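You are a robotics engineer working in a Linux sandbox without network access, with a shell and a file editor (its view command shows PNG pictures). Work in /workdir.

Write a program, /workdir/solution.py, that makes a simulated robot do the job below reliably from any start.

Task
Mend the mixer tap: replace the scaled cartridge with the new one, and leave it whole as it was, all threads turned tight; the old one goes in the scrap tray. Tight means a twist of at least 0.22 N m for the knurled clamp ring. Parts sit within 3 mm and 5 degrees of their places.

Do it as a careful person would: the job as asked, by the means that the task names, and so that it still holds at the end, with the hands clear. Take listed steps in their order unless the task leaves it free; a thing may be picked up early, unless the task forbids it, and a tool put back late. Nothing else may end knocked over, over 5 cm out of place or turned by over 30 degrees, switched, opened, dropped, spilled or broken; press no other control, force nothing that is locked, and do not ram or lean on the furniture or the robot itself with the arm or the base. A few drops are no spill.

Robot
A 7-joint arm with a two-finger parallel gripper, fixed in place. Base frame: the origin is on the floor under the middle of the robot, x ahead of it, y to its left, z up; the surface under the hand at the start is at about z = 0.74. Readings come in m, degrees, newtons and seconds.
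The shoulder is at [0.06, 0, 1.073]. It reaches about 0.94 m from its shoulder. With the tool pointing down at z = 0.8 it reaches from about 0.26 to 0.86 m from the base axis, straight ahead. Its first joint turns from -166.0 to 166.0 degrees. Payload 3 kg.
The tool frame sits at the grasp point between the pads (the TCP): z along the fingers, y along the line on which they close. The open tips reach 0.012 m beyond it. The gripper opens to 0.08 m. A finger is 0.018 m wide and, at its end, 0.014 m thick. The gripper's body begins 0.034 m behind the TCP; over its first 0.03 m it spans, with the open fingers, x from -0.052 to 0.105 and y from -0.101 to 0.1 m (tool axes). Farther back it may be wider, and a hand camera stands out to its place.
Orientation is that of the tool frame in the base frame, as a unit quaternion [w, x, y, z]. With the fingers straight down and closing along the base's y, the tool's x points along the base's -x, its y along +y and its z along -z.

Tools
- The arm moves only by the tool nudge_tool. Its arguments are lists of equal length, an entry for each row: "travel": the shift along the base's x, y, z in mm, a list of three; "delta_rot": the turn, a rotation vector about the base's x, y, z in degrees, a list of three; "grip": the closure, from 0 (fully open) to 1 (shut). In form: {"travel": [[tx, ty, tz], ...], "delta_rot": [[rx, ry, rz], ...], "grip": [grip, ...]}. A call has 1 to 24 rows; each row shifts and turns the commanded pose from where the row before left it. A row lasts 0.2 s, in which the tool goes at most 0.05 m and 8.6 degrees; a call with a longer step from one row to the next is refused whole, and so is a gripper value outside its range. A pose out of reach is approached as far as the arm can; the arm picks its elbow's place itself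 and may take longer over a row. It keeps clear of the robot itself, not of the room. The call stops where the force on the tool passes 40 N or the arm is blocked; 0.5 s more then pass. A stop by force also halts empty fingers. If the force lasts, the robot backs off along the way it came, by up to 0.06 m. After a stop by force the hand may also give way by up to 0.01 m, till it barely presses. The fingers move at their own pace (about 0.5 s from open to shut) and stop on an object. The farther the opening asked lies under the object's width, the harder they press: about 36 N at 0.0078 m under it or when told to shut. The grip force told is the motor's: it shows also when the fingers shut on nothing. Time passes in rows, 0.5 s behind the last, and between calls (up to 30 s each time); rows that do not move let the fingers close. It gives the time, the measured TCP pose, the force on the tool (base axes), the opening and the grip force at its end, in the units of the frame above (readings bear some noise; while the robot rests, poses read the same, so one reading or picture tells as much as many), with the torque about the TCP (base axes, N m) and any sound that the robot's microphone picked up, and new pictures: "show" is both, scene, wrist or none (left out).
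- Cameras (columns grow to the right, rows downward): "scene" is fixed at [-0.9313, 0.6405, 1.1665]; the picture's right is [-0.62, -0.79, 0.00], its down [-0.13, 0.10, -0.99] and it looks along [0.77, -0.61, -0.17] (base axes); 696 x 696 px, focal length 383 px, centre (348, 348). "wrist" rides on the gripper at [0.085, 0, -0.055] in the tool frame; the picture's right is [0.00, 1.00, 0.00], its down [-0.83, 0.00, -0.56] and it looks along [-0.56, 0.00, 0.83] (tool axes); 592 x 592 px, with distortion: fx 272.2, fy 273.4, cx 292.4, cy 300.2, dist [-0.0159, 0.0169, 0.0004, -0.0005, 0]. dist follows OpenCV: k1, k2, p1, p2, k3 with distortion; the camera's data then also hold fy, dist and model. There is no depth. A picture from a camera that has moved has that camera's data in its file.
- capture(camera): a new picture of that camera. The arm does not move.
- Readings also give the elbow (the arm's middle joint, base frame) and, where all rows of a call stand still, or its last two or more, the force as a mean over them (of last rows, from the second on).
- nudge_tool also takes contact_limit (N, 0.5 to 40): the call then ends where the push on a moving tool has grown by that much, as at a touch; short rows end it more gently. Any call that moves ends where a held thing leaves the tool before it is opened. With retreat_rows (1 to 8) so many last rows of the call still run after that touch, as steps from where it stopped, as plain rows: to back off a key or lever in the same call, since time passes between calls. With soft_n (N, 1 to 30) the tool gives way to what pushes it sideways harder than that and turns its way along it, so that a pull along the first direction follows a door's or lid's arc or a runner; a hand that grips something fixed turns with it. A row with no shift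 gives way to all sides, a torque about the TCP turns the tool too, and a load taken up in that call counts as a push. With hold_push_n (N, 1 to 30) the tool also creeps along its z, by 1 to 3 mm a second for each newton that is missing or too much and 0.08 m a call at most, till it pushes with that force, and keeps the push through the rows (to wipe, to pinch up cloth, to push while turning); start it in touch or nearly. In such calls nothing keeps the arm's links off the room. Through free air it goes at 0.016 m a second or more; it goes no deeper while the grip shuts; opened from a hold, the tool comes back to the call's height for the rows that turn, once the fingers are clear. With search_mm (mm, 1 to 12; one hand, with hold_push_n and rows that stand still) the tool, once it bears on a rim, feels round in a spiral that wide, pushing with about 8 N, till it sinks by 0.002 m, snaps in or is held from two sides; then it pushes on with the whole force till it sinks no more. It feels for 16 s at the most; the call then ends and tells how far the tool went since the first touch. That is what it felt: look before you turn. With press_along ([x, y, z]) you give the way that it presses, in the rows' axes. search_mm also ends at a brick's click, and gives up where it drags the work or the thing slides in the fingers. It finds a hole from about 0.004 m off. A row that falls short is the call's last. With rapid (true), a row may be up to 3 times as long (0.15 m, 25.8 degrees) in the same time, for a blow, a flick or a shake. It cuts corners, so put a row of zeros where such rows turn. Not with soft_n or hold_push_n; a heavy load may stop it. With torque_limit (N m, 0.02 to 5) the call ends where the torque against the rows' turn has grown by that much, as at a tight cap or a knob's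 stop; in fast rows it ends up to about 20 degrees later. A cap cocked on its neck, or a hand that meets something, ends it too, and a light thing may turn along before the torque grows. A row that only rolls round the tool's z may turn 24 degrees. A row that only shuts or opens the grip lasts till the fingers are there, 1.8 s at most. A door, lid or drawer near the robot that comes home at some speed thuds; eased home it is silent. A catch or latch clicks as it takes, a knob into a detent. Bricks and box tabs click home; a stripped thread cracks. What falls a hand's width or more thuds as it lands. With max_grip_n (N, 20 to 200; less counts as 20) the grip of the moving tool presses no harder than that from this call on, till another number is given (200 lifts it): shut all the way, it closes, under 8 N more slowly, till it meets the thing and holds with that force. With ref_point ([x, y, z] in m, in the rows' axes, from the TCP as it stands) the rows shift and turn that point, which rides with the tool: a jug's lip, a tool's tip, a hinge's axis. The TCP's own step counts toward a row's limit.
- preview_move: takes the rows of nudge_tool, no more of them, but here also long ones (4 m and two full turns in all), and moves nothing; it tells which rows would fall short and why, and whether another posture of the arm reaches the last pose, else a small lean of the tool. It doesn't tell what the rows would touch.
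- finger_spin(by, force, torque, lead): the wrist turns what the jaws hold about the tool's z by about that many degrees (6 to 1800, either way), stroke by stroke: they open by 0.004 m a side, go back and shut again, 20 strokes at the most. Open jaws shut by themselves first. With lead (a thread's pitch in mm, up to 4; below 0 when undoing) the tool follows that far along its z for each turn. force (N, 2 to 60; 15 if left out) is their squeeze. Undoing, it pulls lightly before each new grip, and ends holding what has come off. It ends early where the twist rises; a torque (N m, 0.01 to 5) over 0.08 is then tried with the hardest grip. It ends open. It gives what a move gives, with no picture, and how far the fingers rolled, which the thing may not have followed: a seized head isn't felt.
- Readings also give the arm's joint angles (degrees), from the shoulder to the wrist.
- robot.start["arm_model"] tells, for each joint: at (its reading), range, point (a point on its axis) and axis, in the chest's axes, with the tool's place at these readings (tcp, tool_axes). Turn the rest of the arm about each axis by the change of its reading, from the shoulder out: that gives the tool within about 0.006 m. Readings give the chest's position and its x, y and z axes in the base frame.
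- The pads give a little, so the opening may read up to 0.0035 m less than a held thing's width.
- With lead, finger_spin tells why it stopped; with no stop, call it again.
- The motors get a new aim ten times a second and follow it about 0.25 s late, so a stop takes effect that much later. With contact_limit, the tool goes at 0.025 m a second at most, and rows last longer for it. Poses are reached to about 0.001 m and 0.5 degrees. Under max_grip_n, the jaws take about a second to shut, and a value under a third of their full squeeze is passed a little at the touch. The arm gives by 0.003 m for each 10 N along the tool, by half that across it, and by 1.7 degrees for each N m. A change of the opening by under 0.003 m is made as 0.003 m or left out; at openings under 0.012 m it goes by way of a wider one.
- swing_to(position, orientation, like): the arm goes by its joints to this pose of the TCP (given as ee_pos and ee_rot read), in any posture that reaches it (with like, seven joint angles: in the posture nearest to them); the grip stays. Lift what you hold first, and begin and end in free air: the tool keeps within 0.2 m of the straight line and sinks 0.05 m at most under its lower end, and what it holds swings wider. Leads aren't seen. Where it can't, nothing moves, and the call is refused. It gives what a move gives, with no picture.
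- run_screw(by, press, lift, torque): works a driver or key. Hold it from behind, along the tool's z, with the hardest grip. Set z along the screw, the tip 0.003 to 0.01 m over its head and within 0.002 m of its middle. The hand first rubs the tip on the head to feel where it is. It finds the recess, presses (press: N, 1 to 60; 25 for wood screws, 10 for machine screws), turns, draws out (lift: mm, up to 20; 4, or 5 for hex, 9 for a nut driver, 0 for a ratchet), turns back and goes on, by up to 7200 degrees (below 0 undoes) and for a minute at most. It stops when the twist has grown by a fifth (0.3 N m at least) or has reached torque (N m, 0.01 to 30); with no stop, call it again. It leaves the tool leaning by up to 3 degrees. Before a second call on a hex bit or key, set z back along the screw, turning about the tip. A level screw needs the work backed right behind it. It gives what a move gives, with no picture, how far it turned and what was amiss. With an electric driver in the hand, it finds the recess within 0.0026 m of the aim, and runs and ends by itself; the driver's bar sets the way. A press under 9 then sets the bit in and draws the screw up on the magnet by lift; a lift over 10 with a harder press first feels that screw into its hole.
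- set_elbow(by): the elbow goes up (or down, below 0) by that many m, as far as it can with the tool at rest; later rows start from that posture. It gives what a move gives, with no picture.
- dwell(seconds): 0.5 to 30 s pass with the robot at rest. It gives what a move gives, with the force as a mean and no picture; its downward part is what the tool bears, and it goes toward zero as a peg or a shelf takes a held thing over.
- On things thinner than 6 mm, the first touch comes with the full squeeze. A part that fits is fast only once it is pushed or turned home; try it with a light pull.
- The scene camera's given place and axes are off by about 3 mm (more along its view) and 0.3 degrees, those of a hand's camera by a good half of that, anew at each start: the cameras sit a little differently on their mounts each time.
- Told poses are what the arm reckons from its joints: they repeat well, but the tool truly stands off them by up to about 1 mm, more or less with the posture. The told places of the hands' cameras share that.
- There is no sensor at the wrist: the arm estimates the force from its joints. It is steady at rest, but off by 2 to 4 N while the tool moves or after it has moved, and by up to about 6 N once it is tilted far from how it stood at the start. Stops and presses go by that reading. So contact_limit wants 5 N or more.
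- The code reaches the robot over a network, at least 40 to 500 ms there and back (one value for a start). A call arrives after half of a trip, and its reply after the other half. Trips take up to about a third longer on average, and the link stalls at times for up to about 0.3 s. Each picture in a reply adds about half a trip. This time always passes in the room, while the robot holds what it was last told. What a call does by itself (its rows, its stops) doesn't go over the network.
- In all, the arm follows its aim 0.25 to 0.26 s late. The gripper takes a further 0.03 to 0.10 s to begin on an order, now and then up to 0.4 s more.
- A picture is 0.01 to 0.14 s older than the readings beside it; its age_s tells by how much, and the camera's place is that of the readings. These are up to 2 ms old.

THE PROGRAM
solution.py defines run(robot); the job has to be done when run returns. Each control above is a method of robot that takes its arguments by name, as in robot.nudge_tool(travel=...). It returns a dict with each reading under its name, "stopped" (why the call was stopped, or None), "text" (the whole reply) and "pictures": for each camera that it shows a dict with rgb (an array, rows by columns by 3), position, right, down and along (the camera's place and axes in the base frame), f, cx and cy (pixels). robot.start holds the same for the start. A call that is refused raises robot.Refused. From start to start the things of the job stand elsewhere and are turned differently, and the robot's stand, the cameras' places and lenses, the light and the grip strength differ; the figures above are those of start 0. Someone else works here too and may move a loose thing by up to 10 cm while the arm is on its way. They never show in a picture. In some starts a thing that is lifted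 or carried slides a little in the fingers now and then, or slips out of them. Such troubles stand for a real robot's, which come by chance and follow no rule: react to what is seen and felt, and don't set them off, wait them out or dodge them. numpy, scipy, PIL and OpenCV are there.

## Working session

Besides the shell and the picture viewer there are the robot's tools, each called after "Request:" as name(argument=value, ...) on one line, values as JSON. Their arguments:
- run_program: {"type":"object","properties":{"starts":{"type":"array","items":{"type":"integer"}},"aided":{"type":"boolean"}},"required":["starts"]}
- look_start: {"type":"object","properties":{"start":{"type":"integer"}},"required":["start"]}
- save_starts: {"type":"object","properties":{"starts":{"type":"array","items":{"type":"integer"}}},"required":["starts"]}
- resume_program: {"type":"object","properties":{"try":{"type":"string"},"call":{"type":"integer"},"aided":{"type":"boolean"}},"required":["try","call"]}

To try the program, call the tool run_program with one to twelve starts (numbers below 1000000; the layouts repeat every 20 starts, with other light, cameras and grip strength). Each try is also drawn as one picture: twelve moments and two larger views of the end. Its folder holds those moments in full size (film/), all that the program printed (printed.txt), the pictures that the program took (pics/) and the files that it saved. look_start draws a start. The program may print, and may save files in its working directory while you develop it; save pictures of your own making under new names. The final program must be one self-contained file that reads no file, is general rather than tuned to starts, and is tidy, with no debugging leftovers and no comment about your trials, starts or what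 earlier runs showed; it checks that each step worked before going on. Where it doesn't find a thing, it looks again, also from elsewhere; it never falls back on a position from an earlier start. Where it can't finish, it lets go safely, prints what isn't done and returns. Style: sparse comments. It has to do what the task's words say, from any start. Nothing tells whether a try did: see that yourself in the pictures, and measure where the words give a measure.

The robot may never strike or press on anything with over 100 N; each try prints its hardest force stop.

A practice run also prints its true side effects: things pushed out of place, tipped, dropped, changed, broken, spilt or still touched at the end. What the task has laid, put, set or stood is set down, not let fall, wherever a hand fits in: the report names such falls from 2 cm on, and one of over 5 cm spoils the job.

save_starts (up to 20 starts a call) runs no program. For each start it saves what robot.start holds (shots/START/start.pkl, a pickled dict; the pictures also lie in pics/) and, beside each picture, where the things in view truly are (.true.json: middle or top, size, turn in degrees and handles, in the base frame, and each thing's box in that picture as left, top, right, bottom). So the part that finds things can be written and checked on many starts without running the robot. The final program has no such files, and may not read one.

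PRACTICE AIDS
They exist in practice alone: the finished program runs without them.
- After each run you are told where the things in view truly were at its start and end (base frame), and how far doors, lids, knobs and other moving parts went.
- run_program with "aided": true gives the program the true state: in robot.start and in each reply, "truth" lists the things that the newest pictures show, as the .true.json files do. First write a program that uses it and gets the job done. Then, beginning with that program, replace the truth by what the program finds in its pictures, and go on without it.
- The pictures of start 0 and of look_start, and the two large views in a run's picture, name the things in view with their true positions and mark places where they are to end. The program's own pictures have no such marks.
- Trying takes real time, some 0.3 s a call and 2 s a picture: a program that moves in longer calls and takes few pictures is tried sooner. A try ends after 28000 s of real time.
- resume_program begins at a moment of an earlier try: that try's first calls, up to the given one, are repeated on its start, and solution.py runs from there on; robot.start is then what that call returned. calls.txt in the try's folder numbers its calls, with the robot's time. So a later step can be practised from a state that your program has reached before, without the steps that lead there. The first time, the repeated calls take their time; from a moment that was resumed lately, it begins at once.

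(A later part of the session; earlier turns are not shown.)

View /tmp/a.png

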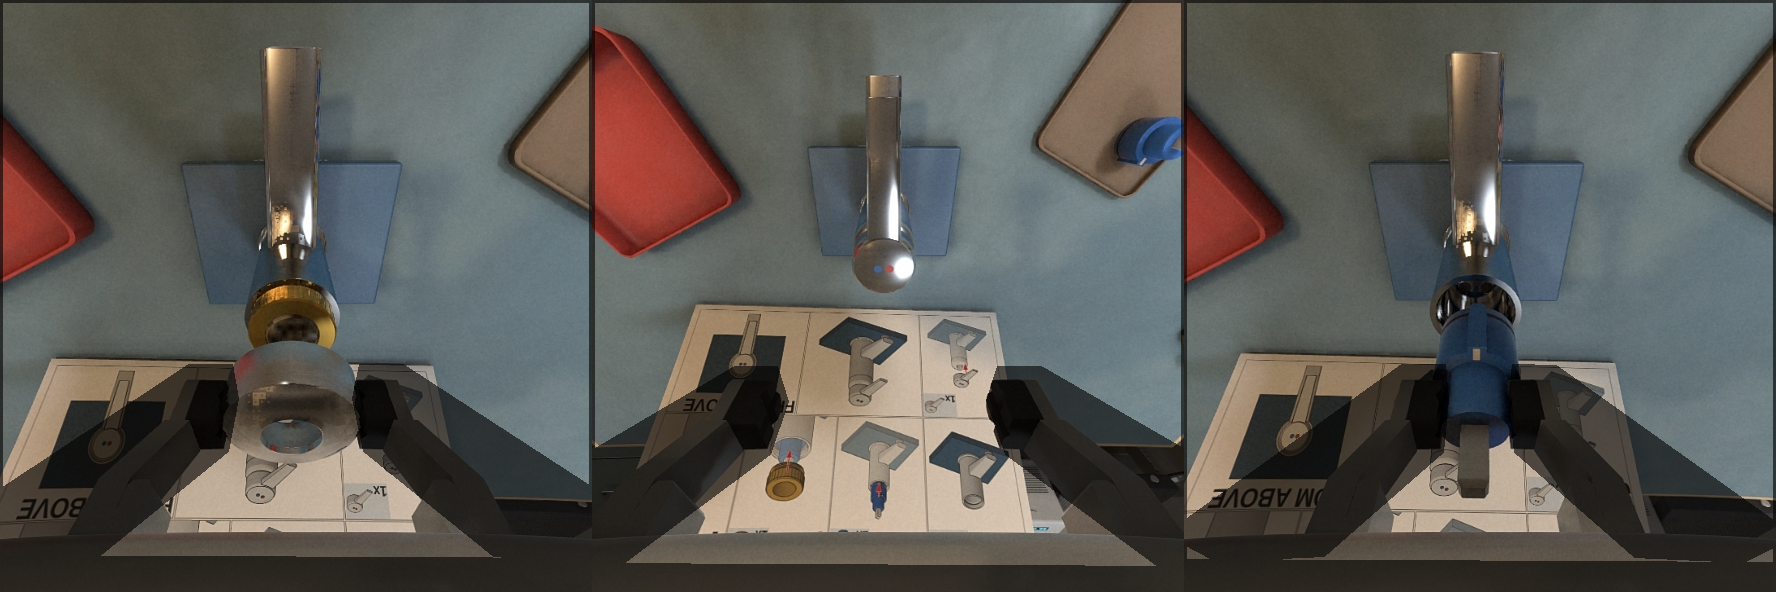

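```bash
cd /workdir; ls; ls dev; ls runs | tail -30; wc -l dev/sol.py dev/aided.py; cat dev/sol.py
```

```text
dev
pics
runs
shots
solution.py
start0
aided.py
base.py
d1.py
d2.py
d3.py
d4.py
d5.py
d6.py
d7.py
e1.py
e10.py
e2.py
e3.py
e4.py
e5.py
e6.py
e7.py
e8.py
e9.py
lay.py
logs.py
mont.py
mount.pkl
mount2.pkl
off.py
pick.py
sol.py
t1.py
vis.py
002_start0
003_start0
004_start0
005_start0
006_start0
007_start0
008_start0
009_start0
010_start0
011_start0
012_start0
013_start0
014_start0
015_start1
016_start1
017_start12
017_start3
017_start5
017_start9
  436 dev/sol.py
  173 dev/aided.py
  609 total
"""Replaces the cartridge of a mixer tap.

Things are found by fitting wire models of them to the edges in the wrist camera's pictures.
A pose is [x, y, z, yaw, lean about x, lean about y] in metres and degrees. A part's origin is
the middle of its foot, and its x points away from its handle, rib or spout. The hand's origin
is the TCP, its z points up the fingers and its x away from the camera.
"""
import itertools
import math
from collections import namedtuple

import cv2
import numpy as np
from scipy.spatial.transform import Rotation as Rot

MM = 1e-3
X, Y, Z = np.eye(3)
TABLE = 0.74
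CARRY = TABLE + 0.187
SHOULDER = np.array([0.06, 0.0])
OPENING = 0.08
FLIP = Rot.from_euler('y', 180, degrees=True)
ROLL_RANGE = (-185, 100)
THREAD_LEAD = 1.5 * MM / 360
THREAD_DEPTH = 4.5 * MM


class Failure(Exception):
    """The job cannot go on."""


class Lost(Exception):
    """The part is not in the fingers."""


# ---------------------------------------------------------------- poses

def wrap(angle):
    return (angle + 180) % 360 - 180


def unit(v):
    return v / np.linalg.norm(v, axis=-1, keepdims=True)


def turn(yaw):
    return Rot.from_euler('z', yaw, degrees=True)


def bearing(position):
    return math.degrees(math.atan2(position[1] - SHOULDER[1], position[0] - SHOULDER[0]))


def offset(x=0.0, y=0.0, z=0.0, yaw=0.0, roll=0.0, pitch=0.0):
    return np.array([x, y, z, yaw, roll, pitch])


def upright(position, z, yaw):
    return offset(position[0], position[1], z, yaw)


def attitude(pose):
    return Rot.from_rotvec([pose[4], pose[5], 0], degrees=True) * turn(pose[3])


def pose_of(position, rotation, near_yaw):
    up = rotation.apply(Z)
    lean = np.cross(Z, up)
    size = np.linalg.norm(lean)
    lean *= math.degrees(math.atan2(size, up[2])) / max(size, 1e-12)
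    yaw = (Rot.from_rotvec(lean, degrees=True).inv() * rotation).as_rotvec(degrees=True)[2]
    return np.r_[position, near_yaw + wrap(yaw - near_yaw), lean[:2]]


def place(pose, points):
    return points @ attitude(pose).as_matrix().T + pose[:3]


def local(pose, points):
    return (points - pose[:3]) @ attitude(pose).as_matrix()


def compose(a, b):
    return pose_of(place(a, b[:3]), attitude(a) * attitude(b), a[3] + b[3])


def inverse(pose):
    return pose_of(local(pose, np.zeros(3)), attitude(pose).inv(), -pose[3])


def apart(a, b):
    return math.hypot(a[0] - b[0], a[1] - b[1])


def lean_of(pose):
    return math.hypot(pose[4], pose[5])


# ---------------------------------------------------------------- wire models, in mm

def circle(r, z, n=48, y=0.0):
    a = np.linspace(0, 2 * np.pi, n, endpoint=False)[:, None] + [0, 0.001]
    return np.stack([r * np.cos(a), y + r * np.sin(a), z + 0 * a], -1)


def line(a, b, n=12):
    t = np.linspace(0.08, 0.92, n)[:, None, None] + [[0], [0.001]]
    return np.array(a) * (1 - t) + np.array(b) * t


def mirrored(a, b, n=12):
    flip = np.array([1, -1, 1])
    return np.vstack([line(a, b, n), line(a * flip, b * flip, n)])


def rectangle(x0, x1, half, z, n=12):
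    corners = [(x0, -half, z), (x1, -half, z), (x1, half, z), (x0, half, z)]
    return np.vstack([line(corners[i - 1], corners[i], n) for i in range(4)])


class Shape:
    """Short pieces of a thing's edges, and the drums (r, z0, z1) and blocks (x0, x1, half y, z0, z1)
    that can hide them. Outlined drums also show their sides; nothing under the floor is seen."""

    def __init__(self, wires, drums=(), blocks=(), outlined=(), floor=-1.0):
        self.wires, self.outlined, self.floor = np.vstack(wires), outlined, floor
        self.drums, self.blocks = [*drums, *outlined], blocks

    def above(self, floor):
        return Shape([self.wires], self.drums, self.blocks, self.outlined, floor)

    def points(self, pose):
        return place(pose, self.wires[:, 0] * MM)

    def hides(self, points, eye):
        rays = points[:, None] + unit(eye - points)[:, None] * np.geomspace(0.8, 170, 50)[:, None]
        x, y, z = np.moveaxis(rays, -1, 0)
        radius, solid = np.hypot(x, y), np.zeros(x.shape, bool)
        for r, z0, z1 in self.drums:
            solid |= (radius < r - 0.3) & (z > z0) & (z < z1 - 0.3)
        for x0, x1, half, z0, z1 in self.blocks:
            solid |= (x > x0 + 0.3) & (x < x1) & (abs(y) < half - 0.3) & (z > z0) & (z < z1 - 0.3)
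        return solid.any(1)

    def edges(self, pose, view):
        eye = local(pose, view.eye) / MM
        far, towards = math.hypot(eye[0], eye[1]), math.atan2(eye[1], eye[0])
        pieces = [self.wires]
        for (r, z0, z1), side in itertools.product(self.outlined, (-1, 1)):
            if far > 1.5 * r:
                a = towards + side * math.acos(r / far)
                x, y = r * math.cos(a), r * math.sin(a)
                pieces.append(line((x, y, z0), (x, y, z1), 8))
        pieces = np.vstack(pieces)
        p = pieces[:, 0]
        return pieces[(p[:, 2] > self.floor) & ~self.hides(p, eye) & view.shows(place(pose, p * MM))] * MM


PLATE_TOP = rectangle(-58.7, 55, 74.8, 14.9, 24)
PLATE_FRONT = line((-58.9, -74, 0), (-58.9, 74, 0), 24)
TAP_BLOCKS = [(-58, 55, 74.7, 0, 14), (-110, 0, 16, 35, 75)]
TAP_DRUMS = [(29, 15, 20), (25, 15, 107)]
HUB = np.vstack([circle(20, 22.85), circle(2.65, 24.45, 12, 4), circle(2.65, 24.45, 12, -4)])
HANDLE = np.vstack([mirrored((-25, 10.4, 18), (-92, 8, 28.5)), line((-92, -8, 28.5), (-92, 8, 28.5), 5)])
TRAY_RIM = rectangle(-69, 69, 79, 30, 20)

STAND = Shape([PLATE_TOP, PLATE_FRONT], [*TAP_DRUMS, (24, 107, 128)], TAP_BLOCKS)
WHOLE_TAP = Shape([PLATE_TOP, PLATE_FRONT, HUB + 128 * Z, HANDLE + 128 * Z], [*TAP_DRUMS, (20, 107, 150)],
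                  [*TAP_BLOCKS, (-55, 0, 9, 140, 145.5), (-91, -55, 7, 148, 150.5)])
TAP_HULL = Shape([PLATE_TOP, circle(25, 108), circle(25, 139), rectangle(-110, 0, 14, 75)])
LEAFLET_SPACE = Shape([line((80 + z / 2, -270, z), (80 + z / 2, 220, z), 30) for z in range(30, 280, 30)])
TRAY = Shape([TRAY_RIM])
CARTRIDGE = Shape([circle(17.3, 29.5), circle(11.7, 50, 36), circle(11.7, 29.5, 24), circle(17.2, 2.1, 36),
                   rectangle(-4.3, 4.3, 4.3, 67.6, 4), rectangle(-19.4, -12.6, 1.55, 29.7, 5),
                   mirrored((-4.5, 4.5, 50), (-4.5, 4.5, 66), 6), mirrored((4.5, 4.5, 50), (4.5, 4.5, 66), 6),
                   mirrored((-19, 3.6, 3), (-19, 3.6, 29.5), 8)],
                  blocks=[(-4.5, 4.5, 4.5, 50, 67), (-19, 0, 3.6, 2, 29.5)],
                  outlined=[(17.2, 2, 29.5), (11.7, 29.5, 50)])

# seat, poised: the foot's height over the bench when home and just before it meets the tap;
# sunk: how much of it is hidden when home (mm); grip: the TCP over its foot; push: N to put it home.
Part = namedtuple('Part', 'name shape seat poised sunk grip width keyed push')
LEVER = Part('lever', Shape([HUB, HANDLE, circle(21.6, 0.3, 32)], [(21.6, 0, 6), (20, 0, 22.8)],
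                            [(-55, 0, 9, 12, 17.5), (-91, -55, 7, 20, 22.5)]),
             0.128, 0.143, -1, 0.015, 0.043, True, 28)
SHROUD = Part('shroud', Shape([circle(22.5, 16.05), circle(9.7, 19.05, 36), circle(23.9, -0.15)],
                              [(23.6, 0, 5), (22.5, 0, 15.5)]),
              0.108, 0.124, 5, 0.0145, 0.0465, False, 26)
RING = Part('clamp ring', Shape([circle(20.2, 18.45), circle(12.7, 18.85, 36), circle(20.7, 7.15), circle(19.3, 0.3)],
                                [(19.3, 0, 8), (20.2, 8, 18.4)]),
            0.101, 0.125, 12, 0.021, 0.041, False, 0)
NEW = Part('new cartridge', CARTRIDGE, 0.071, 0.112, 40, 0.051, 0.024, True, 12)
OLD = NEW._replace(name='old cartridge')


# ---------------------------------------------------------------- pictures

def sample(image, uv):
    flat = uv.reshape(-1, 2).astype(np.float32)
    grid = np.resize(flat, (len(flat) // 1024 + 1, 1024, 2))
    out = cv2.remap(image, grid, None, cv2.INTER_LINEAR)
    return out.reshape(-1, *image.shape[2:])[:len(flat)].reshape(*uv.shape[:-1], *image.shape[2:])


def gradients(colour):
    weighted = colour * np.float32([1, 2.5, 2.5])
    return cv2.Scharr(weighted, -1, 1, 0) / 32, cv2.Scharr(weighted, -1, 0, 1) / 32


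class View:
    """A wrist picture. Its colours are log brightness, redness and blueness; the mount corrects
    the camera's told place by a shift and a turn in its own axes."""

    def __init__(self, picture, hand, width, mount):
        self.picture, self.hand = picture, hand
        self.focal = np.array([picture['f'], picture.get('fy', picture['f'])])
        self.centre = np.array([picture['cx'], picture['cy']])
        self.dist = np.array(picture.get('dist', np.zeros(5)), float)
        self.set_mount(mount)
        smooth = cv2.GaussianBlur(picture['rgb'].astype(np.float32), (0, 0), 0.7)
        r, g, b = np.log(smooth + 12).transpose(2, 0, 1)
        self.colour = np.dstack([(r + g + b) / 3, cv2.GaussianBlur(np.dstack([r - g, b - g]), (0, 0), 0.7)])
        self.gx, self.gy = gradients(self.colour)
        self.open = np.pad(np.ones((r.shape[0] - 6, r.shape[1] - 6), np.uint8), 3)
        self.cover([(-0.011, y, 0.034) for y in (-0.1, 0.1)] + [(-0.06, y, 0.05) for y in (-0.1, 0.1)])
        for side in (-1, 1):
            self.cover([(x, side * (width / 2 + y), z) for x in (-0.01, 0.01)
                        for y, z in ((0, -0.013), (0.016, -0.013), (0, 0.008), (0.028, 0.034), (0.055, 0.034))])

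    def set_mount(self, mount):
        axes = np.array([self.picture[k] for k in ('right', 'down', 'along')], float)
        self.mount = mount
        self.eye = self.picture['position'] + mount[:3] @ axes
        self.axes = Rot.from_rotvec(mount[3:], degrees=True).as_matrix() @ axes

    def cover(self, points, pose=None):
        uv = self.project(place(self.hand if pose is None else pose, np.array(points)))
        cv2.fillConvexPoly(self.open, cv2.convexHull(np.round(uv).astype(np.int32)), 0)

    def project(self, points):
        q = (points - self.eye) @ self.axes.T
        x, y = np.moveaxis(np.clip(q[..., :2] / np.maximum(q[..., 2:], 1e-4), -2, 2), -1, 0)
        k1, k2, p1, p2 = self.dist[:4]
        r2 = x * x + y * y
        k = 1 + r2 * (k1 + r2 * k2)
        bent = [x * k + 2 * p1 * x * y + p2 * (r2 + 2 * x * x), y * k + 2 * p2 * x * y + p1 * (r2 + 2 * y * y)]
        return np.stack(bent, -1) * self.focal + self.centre

    def shows(self, points):
        return sample(self.open, self.project(points)) > 0

    def colour_at(self, pose, wire):
        return sample(self.colour, self.project(place(pose, wire[:, 0] * MM)))

    def match(self, pieces, reach):
        """For each piece of edge: the nearest clear edge within reach (px), its normal and a weight."""
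        uv, ahead = np.moveaxis(self.project(pieces), 1, 0)
        normal = unit(ahead - uv + 1e-12)[:, ::-1] * [1, -1]
        steps = np.arange(-reach - 1, reach + 1.01, 0.5)
        across = uv[:, None] + steps[:, None] * normal[:, None]
        gx, gy = sample(self.gx, across), sample(self.gy, across)
        nx, ny = normal.T[:, :, None, None]
        edge = np.maximum(np.linalg.norm(gx * nx + gy * ny, axis=-1) - np.linalg.norm(gx * ny - gy * nx, axis=-1), 0)
        before, mid, after = edge[:, :-2], edge[:, 1:-1], edge[:, 2:]
        peak = (mid >= before) & (mid > after)
        best = np.arange(len(uv)), (peak * mid / (mid + 0.04) * np.exp(-0.5 * (steps[1:-1] / reach) ** 2)).argmax(1)
        a, b, c = before[best], mid[best], after[best]
        shift = steps[1:-1][best[1]] + peak[best] * 0.25 * (a - c) / np.minimum(a - 2 * b + c, -1e-6)
        return uv + shift[:, None] * normal, normal, peak[best] * b ** 2 / (b ** 2 + 0.025 ** 2)


class Plan:
    """A view redrawn as one level of the room seen from above."""

    def __init__(self, view, centre, half, z, step):
        grid = np.arange(-half, half, step)
        x, y = np.meshgrid(centre[0] + grid, centre[1] + grid)
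        self.step, self.points = step, np.dstack([x, y, z + 0 * x])
        uv = view.project(self.points)
        self.colour = sample(view.colour, uv)
        self.seen = cv2.erode(sample(view.open, uv), np.ones((3, 3), np.uint8)).astype(np.float32)
        gx, gy = gradients(self.colour)
        xx, yy, xy = (gx * gx).sum(2), (gy * gy).sum(2), (gx * gy).sum(2)
        weight = self.seen / (xx + yy + 0.025 ** 2)
        self.flow = [cv2.GaussianBlur(part * weight, (0, 0), 0.8) for part in (xx - yy, 2 * xy)]

    def mean(self, image, wire, yaw=0.0, weights=1.0):
        """For every place: the mean of the image under the wire laid there."""
        cells = np.round(turn(yaw).apply(wire[:, 0])[:, :2] * MM / self.step).astype(int)
        half = abs(cells).max()
        kernel = np.zeros((2 * half + 1, 2 * half + 1), np.float32)
        np.add.at(kernel, (cells[:, 1] + half, cells[:, 0] + half), weights / len(wire))
        return cv2.filter2D(image.astype(np.float32), -1, kernel, borderType=cv2.BORDER_CONSTANT)

    def echo(self, wire, yaw=0.0):
        """For every place: how well the edges there follow the wire."""
        dx, dy, _ = turn(yaw).apply(wire[:, 1] - wire[:, 0]).T
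        twice = 2 * np.arctan2(dx, -dy)
        return self.mean(self.flow[0], wire, yaw, np.cos(twice)) + self.mean(self.flow[1], wire, yaw, np.sin(twice))

    def peaks(self, score, count, yaws=(0.0,)):
        """The poses on the bench with the best local maxima of score(yaw)."""
        scores = np.array([score(yaw) for yaw in yaws])
        best, found = scores.max(0), []
        for _ in range(count):
            i, j = np.unravel_index(best.argmax(), best.shape)
            found.append(upright(self.points[i, j], TABLE, yaws[scores[:, i, j].argmax()]))
            cv2.circle(best, (int(j), int(i)), 10, -1.0, -1)
        return found


def fit(views, shape, pose, slack, reaches=(4, 3, 2, 2), mount_slack=None):
    """Draws a shape onto the pictures' edges, held near the pose by slack (mm, degrees).
    Gives the new pose and the share of the shape's edges that were met."""
    slack = np.array(slack, float) * [MM, MM, MM, 1, 1, 1]
    u = np.zeros(6 if mount_slack is None else 12)
    for reach in reaches:
        now = pose + u[:6] * slack
        pieces = [shape.edges(now, view) for view in views]
        if min(map(len, pieces)) < 25:
            return pose, 0.0
        found = [view.match(place(now, p), reach) for view, p in zip(views, pieces)]
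        targets, normals, weights = map(np.concatenate, zip(*found))

        def misfit(u):
            if mount_slack is not None:
                for view in views:
                    view.set_mount(u[6:] * mount_slack)
            uv = [view.project(place(pose + u[:6] * slack, p[:, 0])) for view, p in zip(views, pieces)]
            return ((np.concatenate(uv) - targets) * normals).sum(1)

        miss, prior = misfit(u), np.eye(len(u))
        slope = np.array([(misfit(u + 1e-3 * e) - miss) / 1e-3 for e in prior]).T
        step = np.zeros(len(u))
        for _ in range(8):
            w = weights / (1 + ((miss + slope @ step) / max(0.5, reach / 4)) ** 2)
            step = -np.linalg.solve(slope.T @ (slope * w[:, None]) + prior, slope.T @ (w * miss) + u)
        u = u + step
    return pose + u[:6] * slack, float(np.mean(weights * np.exp(-0.5 * misfit(u) ** 2)))


def best_fit(view, shape, seeds, slack, reaches=(4, 3, 2, 2)):
    return max((fit([view], shape, seed, slack, reaches) for seed in seeds), key=lambda result: result[1])


def around(pose, x=0.0, y=0.0, z=0.0, yaw=0.0, pitch=0.0):
    """The pose, and poses that far (mm, degrees) off it each way."""
    steps = np.diag([x * MM, y * MM, z * MM, yaw, 0, pitch])
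    return [pose] + [compose(pose, sign * step) for step in steps if step.any() for sign in (-1, 1)]


# ---------------------------------------------------------------- finding things

def spot_tap(view):
    plan = Plan(view, place(view.hand, 0.1 * X), 0.5, TABLE + 0.015, 3 * MM)
    inner, outer = rectangle(-48, 45, 65, 0), rectangle(-70, 66, 86, 0)
    blue = np.clip(plan.colour[..., 2], -0.05, 0.2) * plan.seen

    def score(yaw):
        return plan.echo(PLATE_TOP, yaw) + 3 * (plan.mean(blue, inner, yaw) - plan.mean(blue, outer, yaw))

    seeds = [compose(p, offset(x, yaw=yaw)) for p in plan.peaks(score, 6, np.arange(0, 180, 4.0))
             for x, yaw in ((0, 0), (-0.004, 180))]
    pose, support = best_fit(view, WHOLE_TAP, seeds, (4, 4, 0, 3, 0, 0))
    return pose if support > 0.55 else None


def spot_tray(view, centre, half):
    plan = Plan(view, centre, half, TABLE + 0.03, 3 * MM)
    red = (plan.colour[..., 1] > 0.5) * plan.seen
    inner, outer = rectangle(-55, 55, 65, 0), rectangle(-90, 90, 100, 0)

    def score(yaw):
        return plan.echo(TRAY_RIM, yaw) + plan.mean(red, inner, yaw) - plan.mean(red, outer, yaw)

    pose, support = fit([view], TRAY, plan.peaks(score, 1, np.arange(0, 180, 4.0))[0], (4, 4, 0, 3, 0, 0))
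    return pose if support > 0.3 and np.mean(view.colour_at(pose, inner + 10 * Z)[:, 1] > 0.5) > 0.45 else None


def looks_like(view, part, pose):
    if part is LEVER:
        red, blue = (np.median(view.colour_at(pose, circle(1, 24.5, 8, y)), 0) for y in (4, -4))
        return red[1] - blue[1] > 0.2 and blue[2] - red[2] > 0.1
    if part is NEW:
        return np.median(view.colour_at(pose, circle(9, 50))[:, 2]) > 0.15
    top, hole = (np.median(view.colour_at(pose, circle(r, 18.5)), 0) for r in (16, 6))
    if part is RING:
        return top[2] < -0.3
    return top[2] > -0.3 and top[0] - hole[0] > 0.15


def key_yaw(view, part, pose):
    """The yaw that the lever's dots or the cartridge's white mark give, or None."""
    if part is LEVER:
        _, red, blue = view.colour_at(pose, circle(4, 24.5, 72)).T
        side = np.sum((red - blue) * np.exp(1j * np.radians(np.arange(0, 360, 5))))
        return pose[3] + math.degrees(np.angle(side)) - 90
    track = circle(15, 29.6, 120)
    grey, red, blue = view.colour_at(pose, track).T
    white = grey / 2 + red - blue
    white -= (np.roll(white, 5) + np.roll(white, -5)) / 2
    white[CARTRIDGE.hides(track[:, 0] * [0.9, 0.9, 1], local(pose, view.eye) / MM)] = 0
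    return pose[3] + 3 * white.argmax() - 180 if white.max() > 0.25 else None


def spot_part(view, part, centre, half):
    """The pose of a part that stands on the bench or in a tray near the centre, or None."""
    if part is NEW:
        plan = Plan(view, centre, half, TABLE + 0.045, MM)
        blue = np.clip(plan.colour[..., 2], 0.1, 0.3) * 5 * plan.seen
        score = plan.mean(blue, circle(10, 0)) - plan.mean(blue, circle(32, 0))
    else:
        plan = Plan(view, centre, half, TABLE + (0.023 if part is LEVER else 0.018), MM)
        radii = (20,) if part is LEVER else (20.2, 12.7) if part is RING else (22.5, 9.7)
        score = plan.echo(np.vstack([circle(r, 0, 90) for r in radii]))
    slack, found = (3, 3, 3, 5 * part.keyed, 0, 0), []
    for pose in plan.peaks(lambda yaw: score, 5):
        if part is NEW:
            pose = best_fit(view, part.shape, around(pose, 4, 4), slack)[0]
        yaw = key_yaw(view, part, pose) if part.keyed else 0.0
        seeds = around(upright(pose, pose[2], yaw or 0.0), z=4, yaw=5 * part.keyed)
        pose, support = best_fit(view, part.shape, seeds, slack)
        if support > 0.4 and looks_like(view, part, pose):
            found.append((support, pose))
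    return max(found, key=lambda entry: entry[0])[1] if found else None


def clutter(view, pose, wire):
    """The share of the wire's points on the bench that show an edge or a colour other than the bench's."""
    points = place(pose, wire[:, 0] * MM)
    uv = view.project(points[view.shows(points)])
    if not len(uv):
        return 0.0
    edge = np.linalg.norm(np.hypot(sample(view.gx, uv), sample(view.gy, uv)), axis=-1)
    _, red, blue = sample(view.colour, uv).T
    return float(np.mean((edge > 0.07) | (red > 0.12) | (abs(blue) > 0.22)))
```

```bash
cd /workdir; cat dev/aided.py; cat dev/t1.py; cat dev/logs.py
```

```text
import math, pickle
import numpy as np
from scipy.spatial.transform import Rotation as Rot
Z = np.array([0, 0, 1.]); O = np.zeros(3); XY = np.array([1., 1, 0])
def turn(yaw): return Rot.from_euler('z', yaw, degrees=True)
def down(yaw, pitch=0.0): return turn(yaw) * Rot.from_euler('y', 180 - pitch, degrees=True)
def frame(yaw):
    f = np.array([math.cos(math.radians(yaw)), math.sin(math.radians(yaw)), 0]); return f, np.array([-f[1], f[0], 0])
def wrap(a): return (a + 180) % 360 - 180
LOG = []
class Arm:
    def __init__(s, robot):
        s.r = robot; s.take(robot.start); s.grip = 0; s.sync(); s.T = {}
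        s.log('start', robot.start)
    def log(s, tag, o):
        p = {k: v for k, v in o['pictures']['wrist'].items() if k != 'rgb'}
        for t in o['truth']:
            if 'centre' in t: s.T[t['name']] = t
        LOG.append(dict(tag=tag, o={k: v for k, v in s.o.items() if k not in ('pictures', 'truth', 'text')}, cam=p, truth=o['truth']))
        pickle.dump(LOG, open('log.pkl', 'wb'))
    def look(s, tag):
        s.log(tag, s.r.capture(camera='wrist'))
    def take(s, o):
        s.o = o; s.p = np.array(o['ee_pos']); w, x, y, z = o['ee_rot']; s.R = Rot.from_quat([x, y, z, w]); return o
    def yaw(s):
        x = s.R.apply([0, 1, 0]); y = math.degrees(math.atan2(-x[0], x[1]))
        return s.near(y, s.p, s.o['joint angles'][6])
    def near(s, y, p, j7=-45):
        est = math.degrees(math.atan2(p[1], p[0] - 0.06)) - j7
        return y + 360 * round((est - y) / 360)
    def sync(s):
        s.cp = s.p.copy(); s.cy = s.yaw(); s.cl = (turn(-s.cy) * s.R * down(0).inv()).as_rotvec(degrees=True)
    def rows(s, tr, ro, g, **kw):
        o = s.take(s.r.nudge_tool(travel=[list(map(float, t)) for t in tr], delta_rot=[list(map(float, t)) for t in ro], grip=[float(g)] * len(tr), **kw))
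        s.grip = g
        if o['stopped'] or 'heard' in o: print('  !', o['time'], o['stopped'], o.get('heard'))
        if o['stopped'] or 'hold_push_n' in kw or 'soft_n' in kw: s.sync()
        return o
    def still(s, n=1, g=None, **kw): return s.rows([O] * n, [O] * n, s.grip if g is None else g, **kw)
    def go(s, p=None, yaw=None, pitch=0.0, grip=None, step=35, rstep=8, **kw):
        p = s.cp if p is None else np.array(p, float)
        y0, l0 = s.cy, s.cl
        yaw = y0 if yaw is None else yaw
        g = s.grip if grip is None else grip
        d = (p - s.cp) * 1000
        l1 = np.array([0, -pitch, 0.0])
        n = max(1, math.ceil(np.linalg.norm(d) / step), math.ceil(math.hypot(yaw - y0, np.linalg.norm(l1 - l0)) / rstep))
        Rs = [turn(y0 + (yaw - y0) * k / n) * Rot.from_rotvec(l0 + (l1 - l0) * k / n, degrees=True) for k in range(n + 1)]
        rv = [(Rs[k + 1] * Rs[k].inv()).as_rotvec(degrees=True) for k in range(n)]
        s.cp, s.cy, s.cl = p.copy(), yaw, l1
        for k in range(0, n, 24):
            m = min(24, n - k)
            o = s.rows([d / n] * m, rv[k:k + m], g, **kw)
            if 'out of reach' in o['text']: raise RuntimeError(o['text'])
            if o['stopped']: break
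        return o
    def roll(s, by, rise=0.0, step=20, **kw):
        n = max(1, math.ceil(abs(by) / step))
        s.cp = s.cp + Z * rise; s.cy += by
        return s.rows([Z * rise * 1000 / n] * n, [Z * by / n] * n, s.grip, **kw)
    def say(s, tag):
        o = s.o
        print(tag, 't=%.0f' % o['time'], np.round(s.p, 4), 'yaw %.1f' % s.yaw(), 'F', o['wrist_force'], 'w', o['grip_width'], 'gf', o['grasp_force'])

NAME = dict(lever='mixer lever', shroud='mixer shroud', ring='knurled clamp ring', old='scaled cartridge', new='new cartridge')
GRIP = dict(lever=0.015, shroud=0.0135, ring=0.021, old=0.051, new=0.051)
SEAT = dict(lever=0.868, shroud=0.848, ring=0.841, old=0.811, new=0.811)
HALF = dict(lever=0.015, shroud=0.0095, ring=0.0095, old=0.034, new=0.034)
def run(robot):
    try: job(robot)
    except RuntimeError as e: print('FAILED', e)
    print(' ' * 3000)
def job(robot):
    a = Arm(robot)
    def pose(k):
        t = a.T[NAME[k]]; y = t['yaw'] + 90; p = np.array(t['centre']) - Z * HALF[k]
        if k == 'lever': p = p + 0.035 * frame(y)[0]
        return p, y, t['tilt']
    def hand(k, tag):
        a.look(tag + ' ' + k); p, y, tilt = pose(k)
        rel = turn(-a.yaw()).apply(p - a.p) * 1000
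        print('   hand', k, tag, 't=%.0f' % a.o['time'], np.round(rel, 1), 'dyaw %.0f' % wrap(y - a.yaw()), 'tilt', tilt, 'w', a.o['grip_width'], a.o['grasp_force'])
        if a.o['grip_width'] < 0.015:
            print('LOST', a.T[NAME[k]]); a.go(a.p * XY + Z * 1.0, grip=0); a.look('lost ' + k); print(a.T[NAME[k]])
            q = np.array(a.T[NAME[k]]['centre'])
            if q[2] > 0.7: a.go(q * XY + Z * 0.95); a.look('lost ' + k)
            raise RuntimeError('lost')
        return p, y
    c, fy, _ = pose('shroud'); c = c * XY; fy = a.near(fy, c); f, l = frame(fy)
    a.go(a.p * XY + Z * 1.12); a.go(c - 0.16 * f + Z * 1.1, fy); a.look('overview')
    a.go(c - 0.1 * f + 0.2 * l + Z * 1.0, fy); a.look('overview left')
    a.go(c - 0.1 * f - 0.12 * l + Z * 1.0, fy); a.look('overview right')
    for dy, z, r in ((-80, 0.95, 0), (0, 1.0, 0), (80, 0.95, 0), (160, 0.97, 0), (0, 0.93, 0)):
        a.go(c + Z * z, fy + dy); a.look('calib')
    off = np.zeros(3)
    lo, hi = a.cy + a.o['joint angles'][6] - 100, a.cy + a.o['joint angles'][6] + 180
    def setdown(k, spot, yaw, z0=0.74, pitch=0):
        a.go(spot + Z * a.p[2], yaw, pitch); a.go(spot + Z * (z0 + GRIP[k] + 0.02), yaw, pitch); p, y = hand(k, 'low')
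        a.go(a.cp + Z * (z0 + 0.003 + pitch * 0.0003 - p[2]), yaw, pitch, step=10)
        a.still(8, hold_push_n=4, press_along=[0, 0, -1]); a.say('set ' + k)
        a.still(1, 0.0 if k != 'old' else 0.4); a.go(a.p + Z * 0.05, yaw, pitch); a.look('parked ' + k); a.go(a.p * XY + Z * 0.93, yaw, pitch)
    def pull(k, yaw, pitch=0):
        a.go(c + off + Z * 0.93, yaw, pitch, grip=0); a.go(c + off + Z * (SEAT[k] + GRIP[k] + 0.03), yaw, pitch); a.look('on tap ' + k)
        a.go(c + off + Z * (SEAT[k] + GRIP[k]), yaw, pitch, step=15)
        if k == 'ring':
            a.still(1, 0.25); done = 0
            for i in range(9):
                a.roll(lo - a.cy); a.go(c + off + Z * (SEAT[k] + GRIP[k] + min(done * 1.5e-3 / 360, 0.0045))); a.still(1, 1)
                if i == 0:
                    T = []
                    for j in range(6): a.roll(4); T.append(a.o['torque'][2])
                    print('   undo', T)
                by = hi - a.cy; a.roll(by, by * 1.5e-3 / 360); done += hi - lo; a.look('unscrew'); z = a.p[2]; f0 = a.o['wrist_force'][2]
                a.go(a.cp + Z * 0.005, step=2); print('   stroke', done, 'ring', pose(k), 'rose %.1f' % ((a.p[2] - z) * 1000), f0, a.o['wrist_force'], a.o['grip_width'])
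                if a.p[2] - z > 0.0035: break
                a.go(a.cp - Z * 0.005); a.still(1, 0.25)
            else: raise RuntimeError('ring')
            yaw = a.cy
        else:
            a.still(1, 1); off[:] = (a.p - c) * XY; hand(k, 'seated')
        a.go(a.cp + Z * 0.02, yaw, pitch, step=5); a.go(a.cp * XY + Z * (0.89 + GRIP[k] - (0.03 if k == 'old' else 0)), yaw, pitch, step=20); hand(k, 'lifted')
    pull('lever', fy); setdown('lever', c - 0.2 * f - 0.13 * l, fy + 60)
    pull('shroud', fy); setdown('shroud', c - 0.2 * f - 0.01 * l, fy)
    pull('ring', fy); setdown('ring', c - 0.2 * f + 0.09 * l, fy)
    a.go(c - 0.1 * f - 0.12 * l + Z * 1.0, fy); a.look('overview right')
    t = np.array(a.T['scrap tray']['centre']) * XY; r = np.hypot(t[0], t[1]); pitch = 15 if r > 0.85 else 0
    pull('old', fy); t = np.array(a.T['scrap tray']['centre']) * XY
    setdown('old', t * (1 - (0.05 if pitch else 0.02) / r), a.near(math.degrees(math.atan2(t[1], t[0] - 0.06)), t), 0.744, pitch)
    def pick(k):
        a.go(c * 0.5 + pose(k)[0] * XY * 0.5 + Z * 0.98, fy, grip=0); a.look('far ' + k)
        for h in (0.93, None, None):
            p, y, tilt = pose(k)
            y = a.near(y if k in ('lever', 'new') else fy, p)
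            a.go(p * XY + off + Z * (h or p[2] + GRIP[k] + 0.05), y); a.look('approach ' + k)
            if not h and np.linalg.norm(pose(k)[0] - p) < 0.003: break
            if np.linalg.norm(pose(k)[0] - p) > 0.003: print('MOVED', k, p, pose(k))
        a.go(p + off + Z * GRIP[k], y, step=15); a.still(1, 1); hand(k, 'picked')
        a.go(a.cp * XY + Z * (0.89 + GRIP[k] - (0.03 if k == 'new' else 0))); hand(k, 'up')
    TOP = dict(new=0.848, ring=0.879, shroud=0.879, lever=0.879)
    def fit(k, push):
        a.go(c + off + Z * a.cp[2], fy); hand(k, 'over')
        for i in range(2):
            a.look('align ' + k); p, y, tilt = pose(k)
            tgt = np.array(a.T[NAME['new']]['centre']) * XY if k != 'new' else c
            h = dict(new=0.852, ring=0.866, shroud=0.866, lever=0.883)[k]
            a.go(a.cp + tgt + Z * h - p, a.cy + (wrap(fy - y) if k in ('new', 'lever') else 0), step=10)
        p, y = hand(k, 'aligned'); zt = a.p[2] - p[2] + SEAT[k] + (0.0045 if k == 'ring' else 0)
        a.still(24, hold_push_n=7, soft_n=5); a.say('in %s rest %.1f' % (k, (a.p[2] - zt) * 1000))
        if a.p[2] - zt > 0.003:
            hand(k, 'stuck'); o = a.still(4, hold_push_n=10, search_mm=3); print(o['text'].split('\n')[-1]); a.say('search %s rest %.1f' % (k, (a.p[2] - zt) * 1000))
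        if push:
            a.still(16, hold_push_n=push, soft_n=5); a.say('push %s rest %.1f' % (k, (a.p[2] - zt) * 1000))
            a.still(10, hold_push_n=2, soft_n=3)
        hand(k, 'home')
        if k == 'ring':
            done = 0
            for i in range(9):
                y0 = a.cy; by = lo - a.cy
                if i == 0: o = a.roll(by, step=10, hold_push_n=5)
                else: o = a.roll(by, by * 1.5e-3 / 360, step=15, torque_limit=0.3)
                done += y0 - a.yaw(); a.look('screw'); print('   stroke %.0f' % done, 'ring', pose(k), a.p, a.o['wrist_force'], a.o['torque'][2])
                if o['stopped'] and done > 700: break
                a.still(1, 0.25); a.roll(hi - a.cy); a.go(c + off + Z * (SEAT[k] + GRIP[k] + max(0.0045 - done * 1.5e-3 / 360, 0))); a.still(1, 1)
            a.still(1, 0.25); a.roll(fy + 40 - a.cy); a.go(c + off + Z * (SEAT[k] + GRIP[k]))
            T = []
            for j in range(8): a.roll(-5); T.append(a.o['torque'][2])
            print('   free', T, np.mean(T)); a.roll(40); a.still(1, 1); T = []
            for j in range(10): a.roll(-5); T.append(a.o['torque'][2])
            print('   tight', T, np.mean(T)); a.roll(2)
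        a.still(1, 0); a.go(a.p + Z * 0.035, fy); a.look('fitted ' + k); print('   =>', k, pose(k)); a.go(a.p * XY + Z * 0.94)
    for k, push in (('new', 12), ('ring', 0), ('shroud', 26), ('lever', 28)):
        pick(k); fit(k, push)
    a.go(c + Z * 1.0, fy); a.look('end'); print('DONE')
import sys,time,pickle,json; sys.path.insert(0,'/workdir/dev')
from logs import *
from sol import *
np.set_printoptions(precision=2,suppress=True,linewidth=200)
MOUNT=pickle.load(open('/workdir/dev/mount2.pkl','rb')); MOUNT['016_start1']=np.r_[-.0012,.0014,0,-.07,-.2,.1]; MOUNT['015_start1']=MOUNT['016_start1']
NAME = {LEVER.name:'mixer lever', SHROUD.name:'mixer shroud', RING.name:'knurled clamp ring', OLD.name:'scaled cartridge', NEW.name:'new cartridge'}
HALF = {LEVER.name:0.015, SHROUD.name:0.0095, RING.name:0.0095, OLD.name:0.034, NEW.name:0.034}
def hand_of(o):
    w,x,y,z=o['ee_rot']; return pose_of(np.array(o['ee_pos']),Rot.from_quat([x,y,z,w])*FLIP,bearing(o['ee_pos'])-o['joint angles'][6])
def mk(e,m=np.zeros(6)): return View(dict(e['cam'],rgb=rgb(e)),hand_of(e['o']),e['o']['grip_width'],m)
def tpose(T,part):
    t=T[NAME[part.name]]; y=t['yaw']+90; p=np.array(t['centre'])-Z*HALF[part.name]
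    if part is LEVER: p=p+0.035*turn(y).apply(X)
    return np.r_[p,y,0,0]
def draw(v,items,pad=25,size=None):
    A=np.vstack([v.project(place(p,s.edges(p,v))[:,0]) for s,p in items]); c=(A.min(0)+A.max(0))/2; h=size or (A.max(0)-A.min(0)).max()/2+pad
    k=240/h; M=np.array([[k,0,240-k*c[0]],[0,k,240-k*c[1]]])
    im=cv2.warpAffine(v.picture['rgb'],M,(480,480),flags=cv2.INTER_CUBIC); im=(255*(im/255.)**0.7).astype('u1')
    for u in A: cv2.circle(im,tuple(np.round((M@np.r_[u,1])*16).astype(int).tolist()),14,(0,255,0),-1,cv2.LINE_AA,4)
    return im
def save(ims,f,cols=4):
    ims=ims+[ims[0]*0]*(-len(ims)%cols)
    cv2.imwrite(f,np.vstack([np.hstack(ims[i:i+cols]) for i in range(0,len(ims),cols)])[...,::-1])
if __name__=='__main__':
    import sol
    bf=sol.best_fit; last=[0]
    def bf2(*a,**k):
        r=bf(*a,**k); last[0]=r[1]; return r
    sol.best_fit=bf2
    for s in range(20):
        d=pickle.load(open(f'/workdir/shots/{s}/start.pkl','rb')); T={}
        for c in ['scene','wrist']:
            for t in json.load(open(f'/workdir/shots/{s}/pics/000_{c}.true.json'))['things']: T[t['name']]=t
        v=View(d['pictures']['wrist'],hand_of(d),0.08,np.zeros(6)); c=tpose(T,SHROUD); c[2]=.74; t0=time.time(); p=spot_tap(v)
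        print(s,'visible',len(WHOLE_TAP.edges(c,v)),'sup %.2f'%last[0],None if p is None else np.r_[(p-c)[:2]*1000,wrap(p[3]-c[3])],'%.1fs'%(time.time()-t0))
    for run in MOUNT:
        L=load(run); c=tpose(L[1]['T'],SHROUD); c[2]=.74
        for e in L[1:4]:
            v=mk(e); p=spot_tap(v); print(run,e['tag'],'visible',len(WHOLE_TAP.edges(c,v)),'sup %.2f'%last[0],None if p is None else np.r_[(p-c)[:2]*1000,wrap(p[3]-c[3])])
    v=mk(load('017_start3')[16]); v2=mk(load('017_start3')[5]); v3=mk(load('017_start3')[38])
    cv2.imwrite('/tmp/a.png',np.hstack([(x.picture['rgb']*(0.4+0.6*x.open[...,None])).astype('u1') for x in (v,v2,v3)])[...,::-1])
import pickle,glob,os,json,numpy as np,cv2
def load(run):
    L=pickle.load(open(f'/workdir/runs/{run}/log.pkl','rb'))
    fs=sorted(glob.glob(f'/workdir/runs/{run}/pics/*_wrist.png'))
    for e,f in zip(L,fs):
        e['file']=f; e['T']={t['name']:t for t in e['truth']}
    return L
def rgb(e): return cv2.imread(e['file'])[...,::-1].copy()
```

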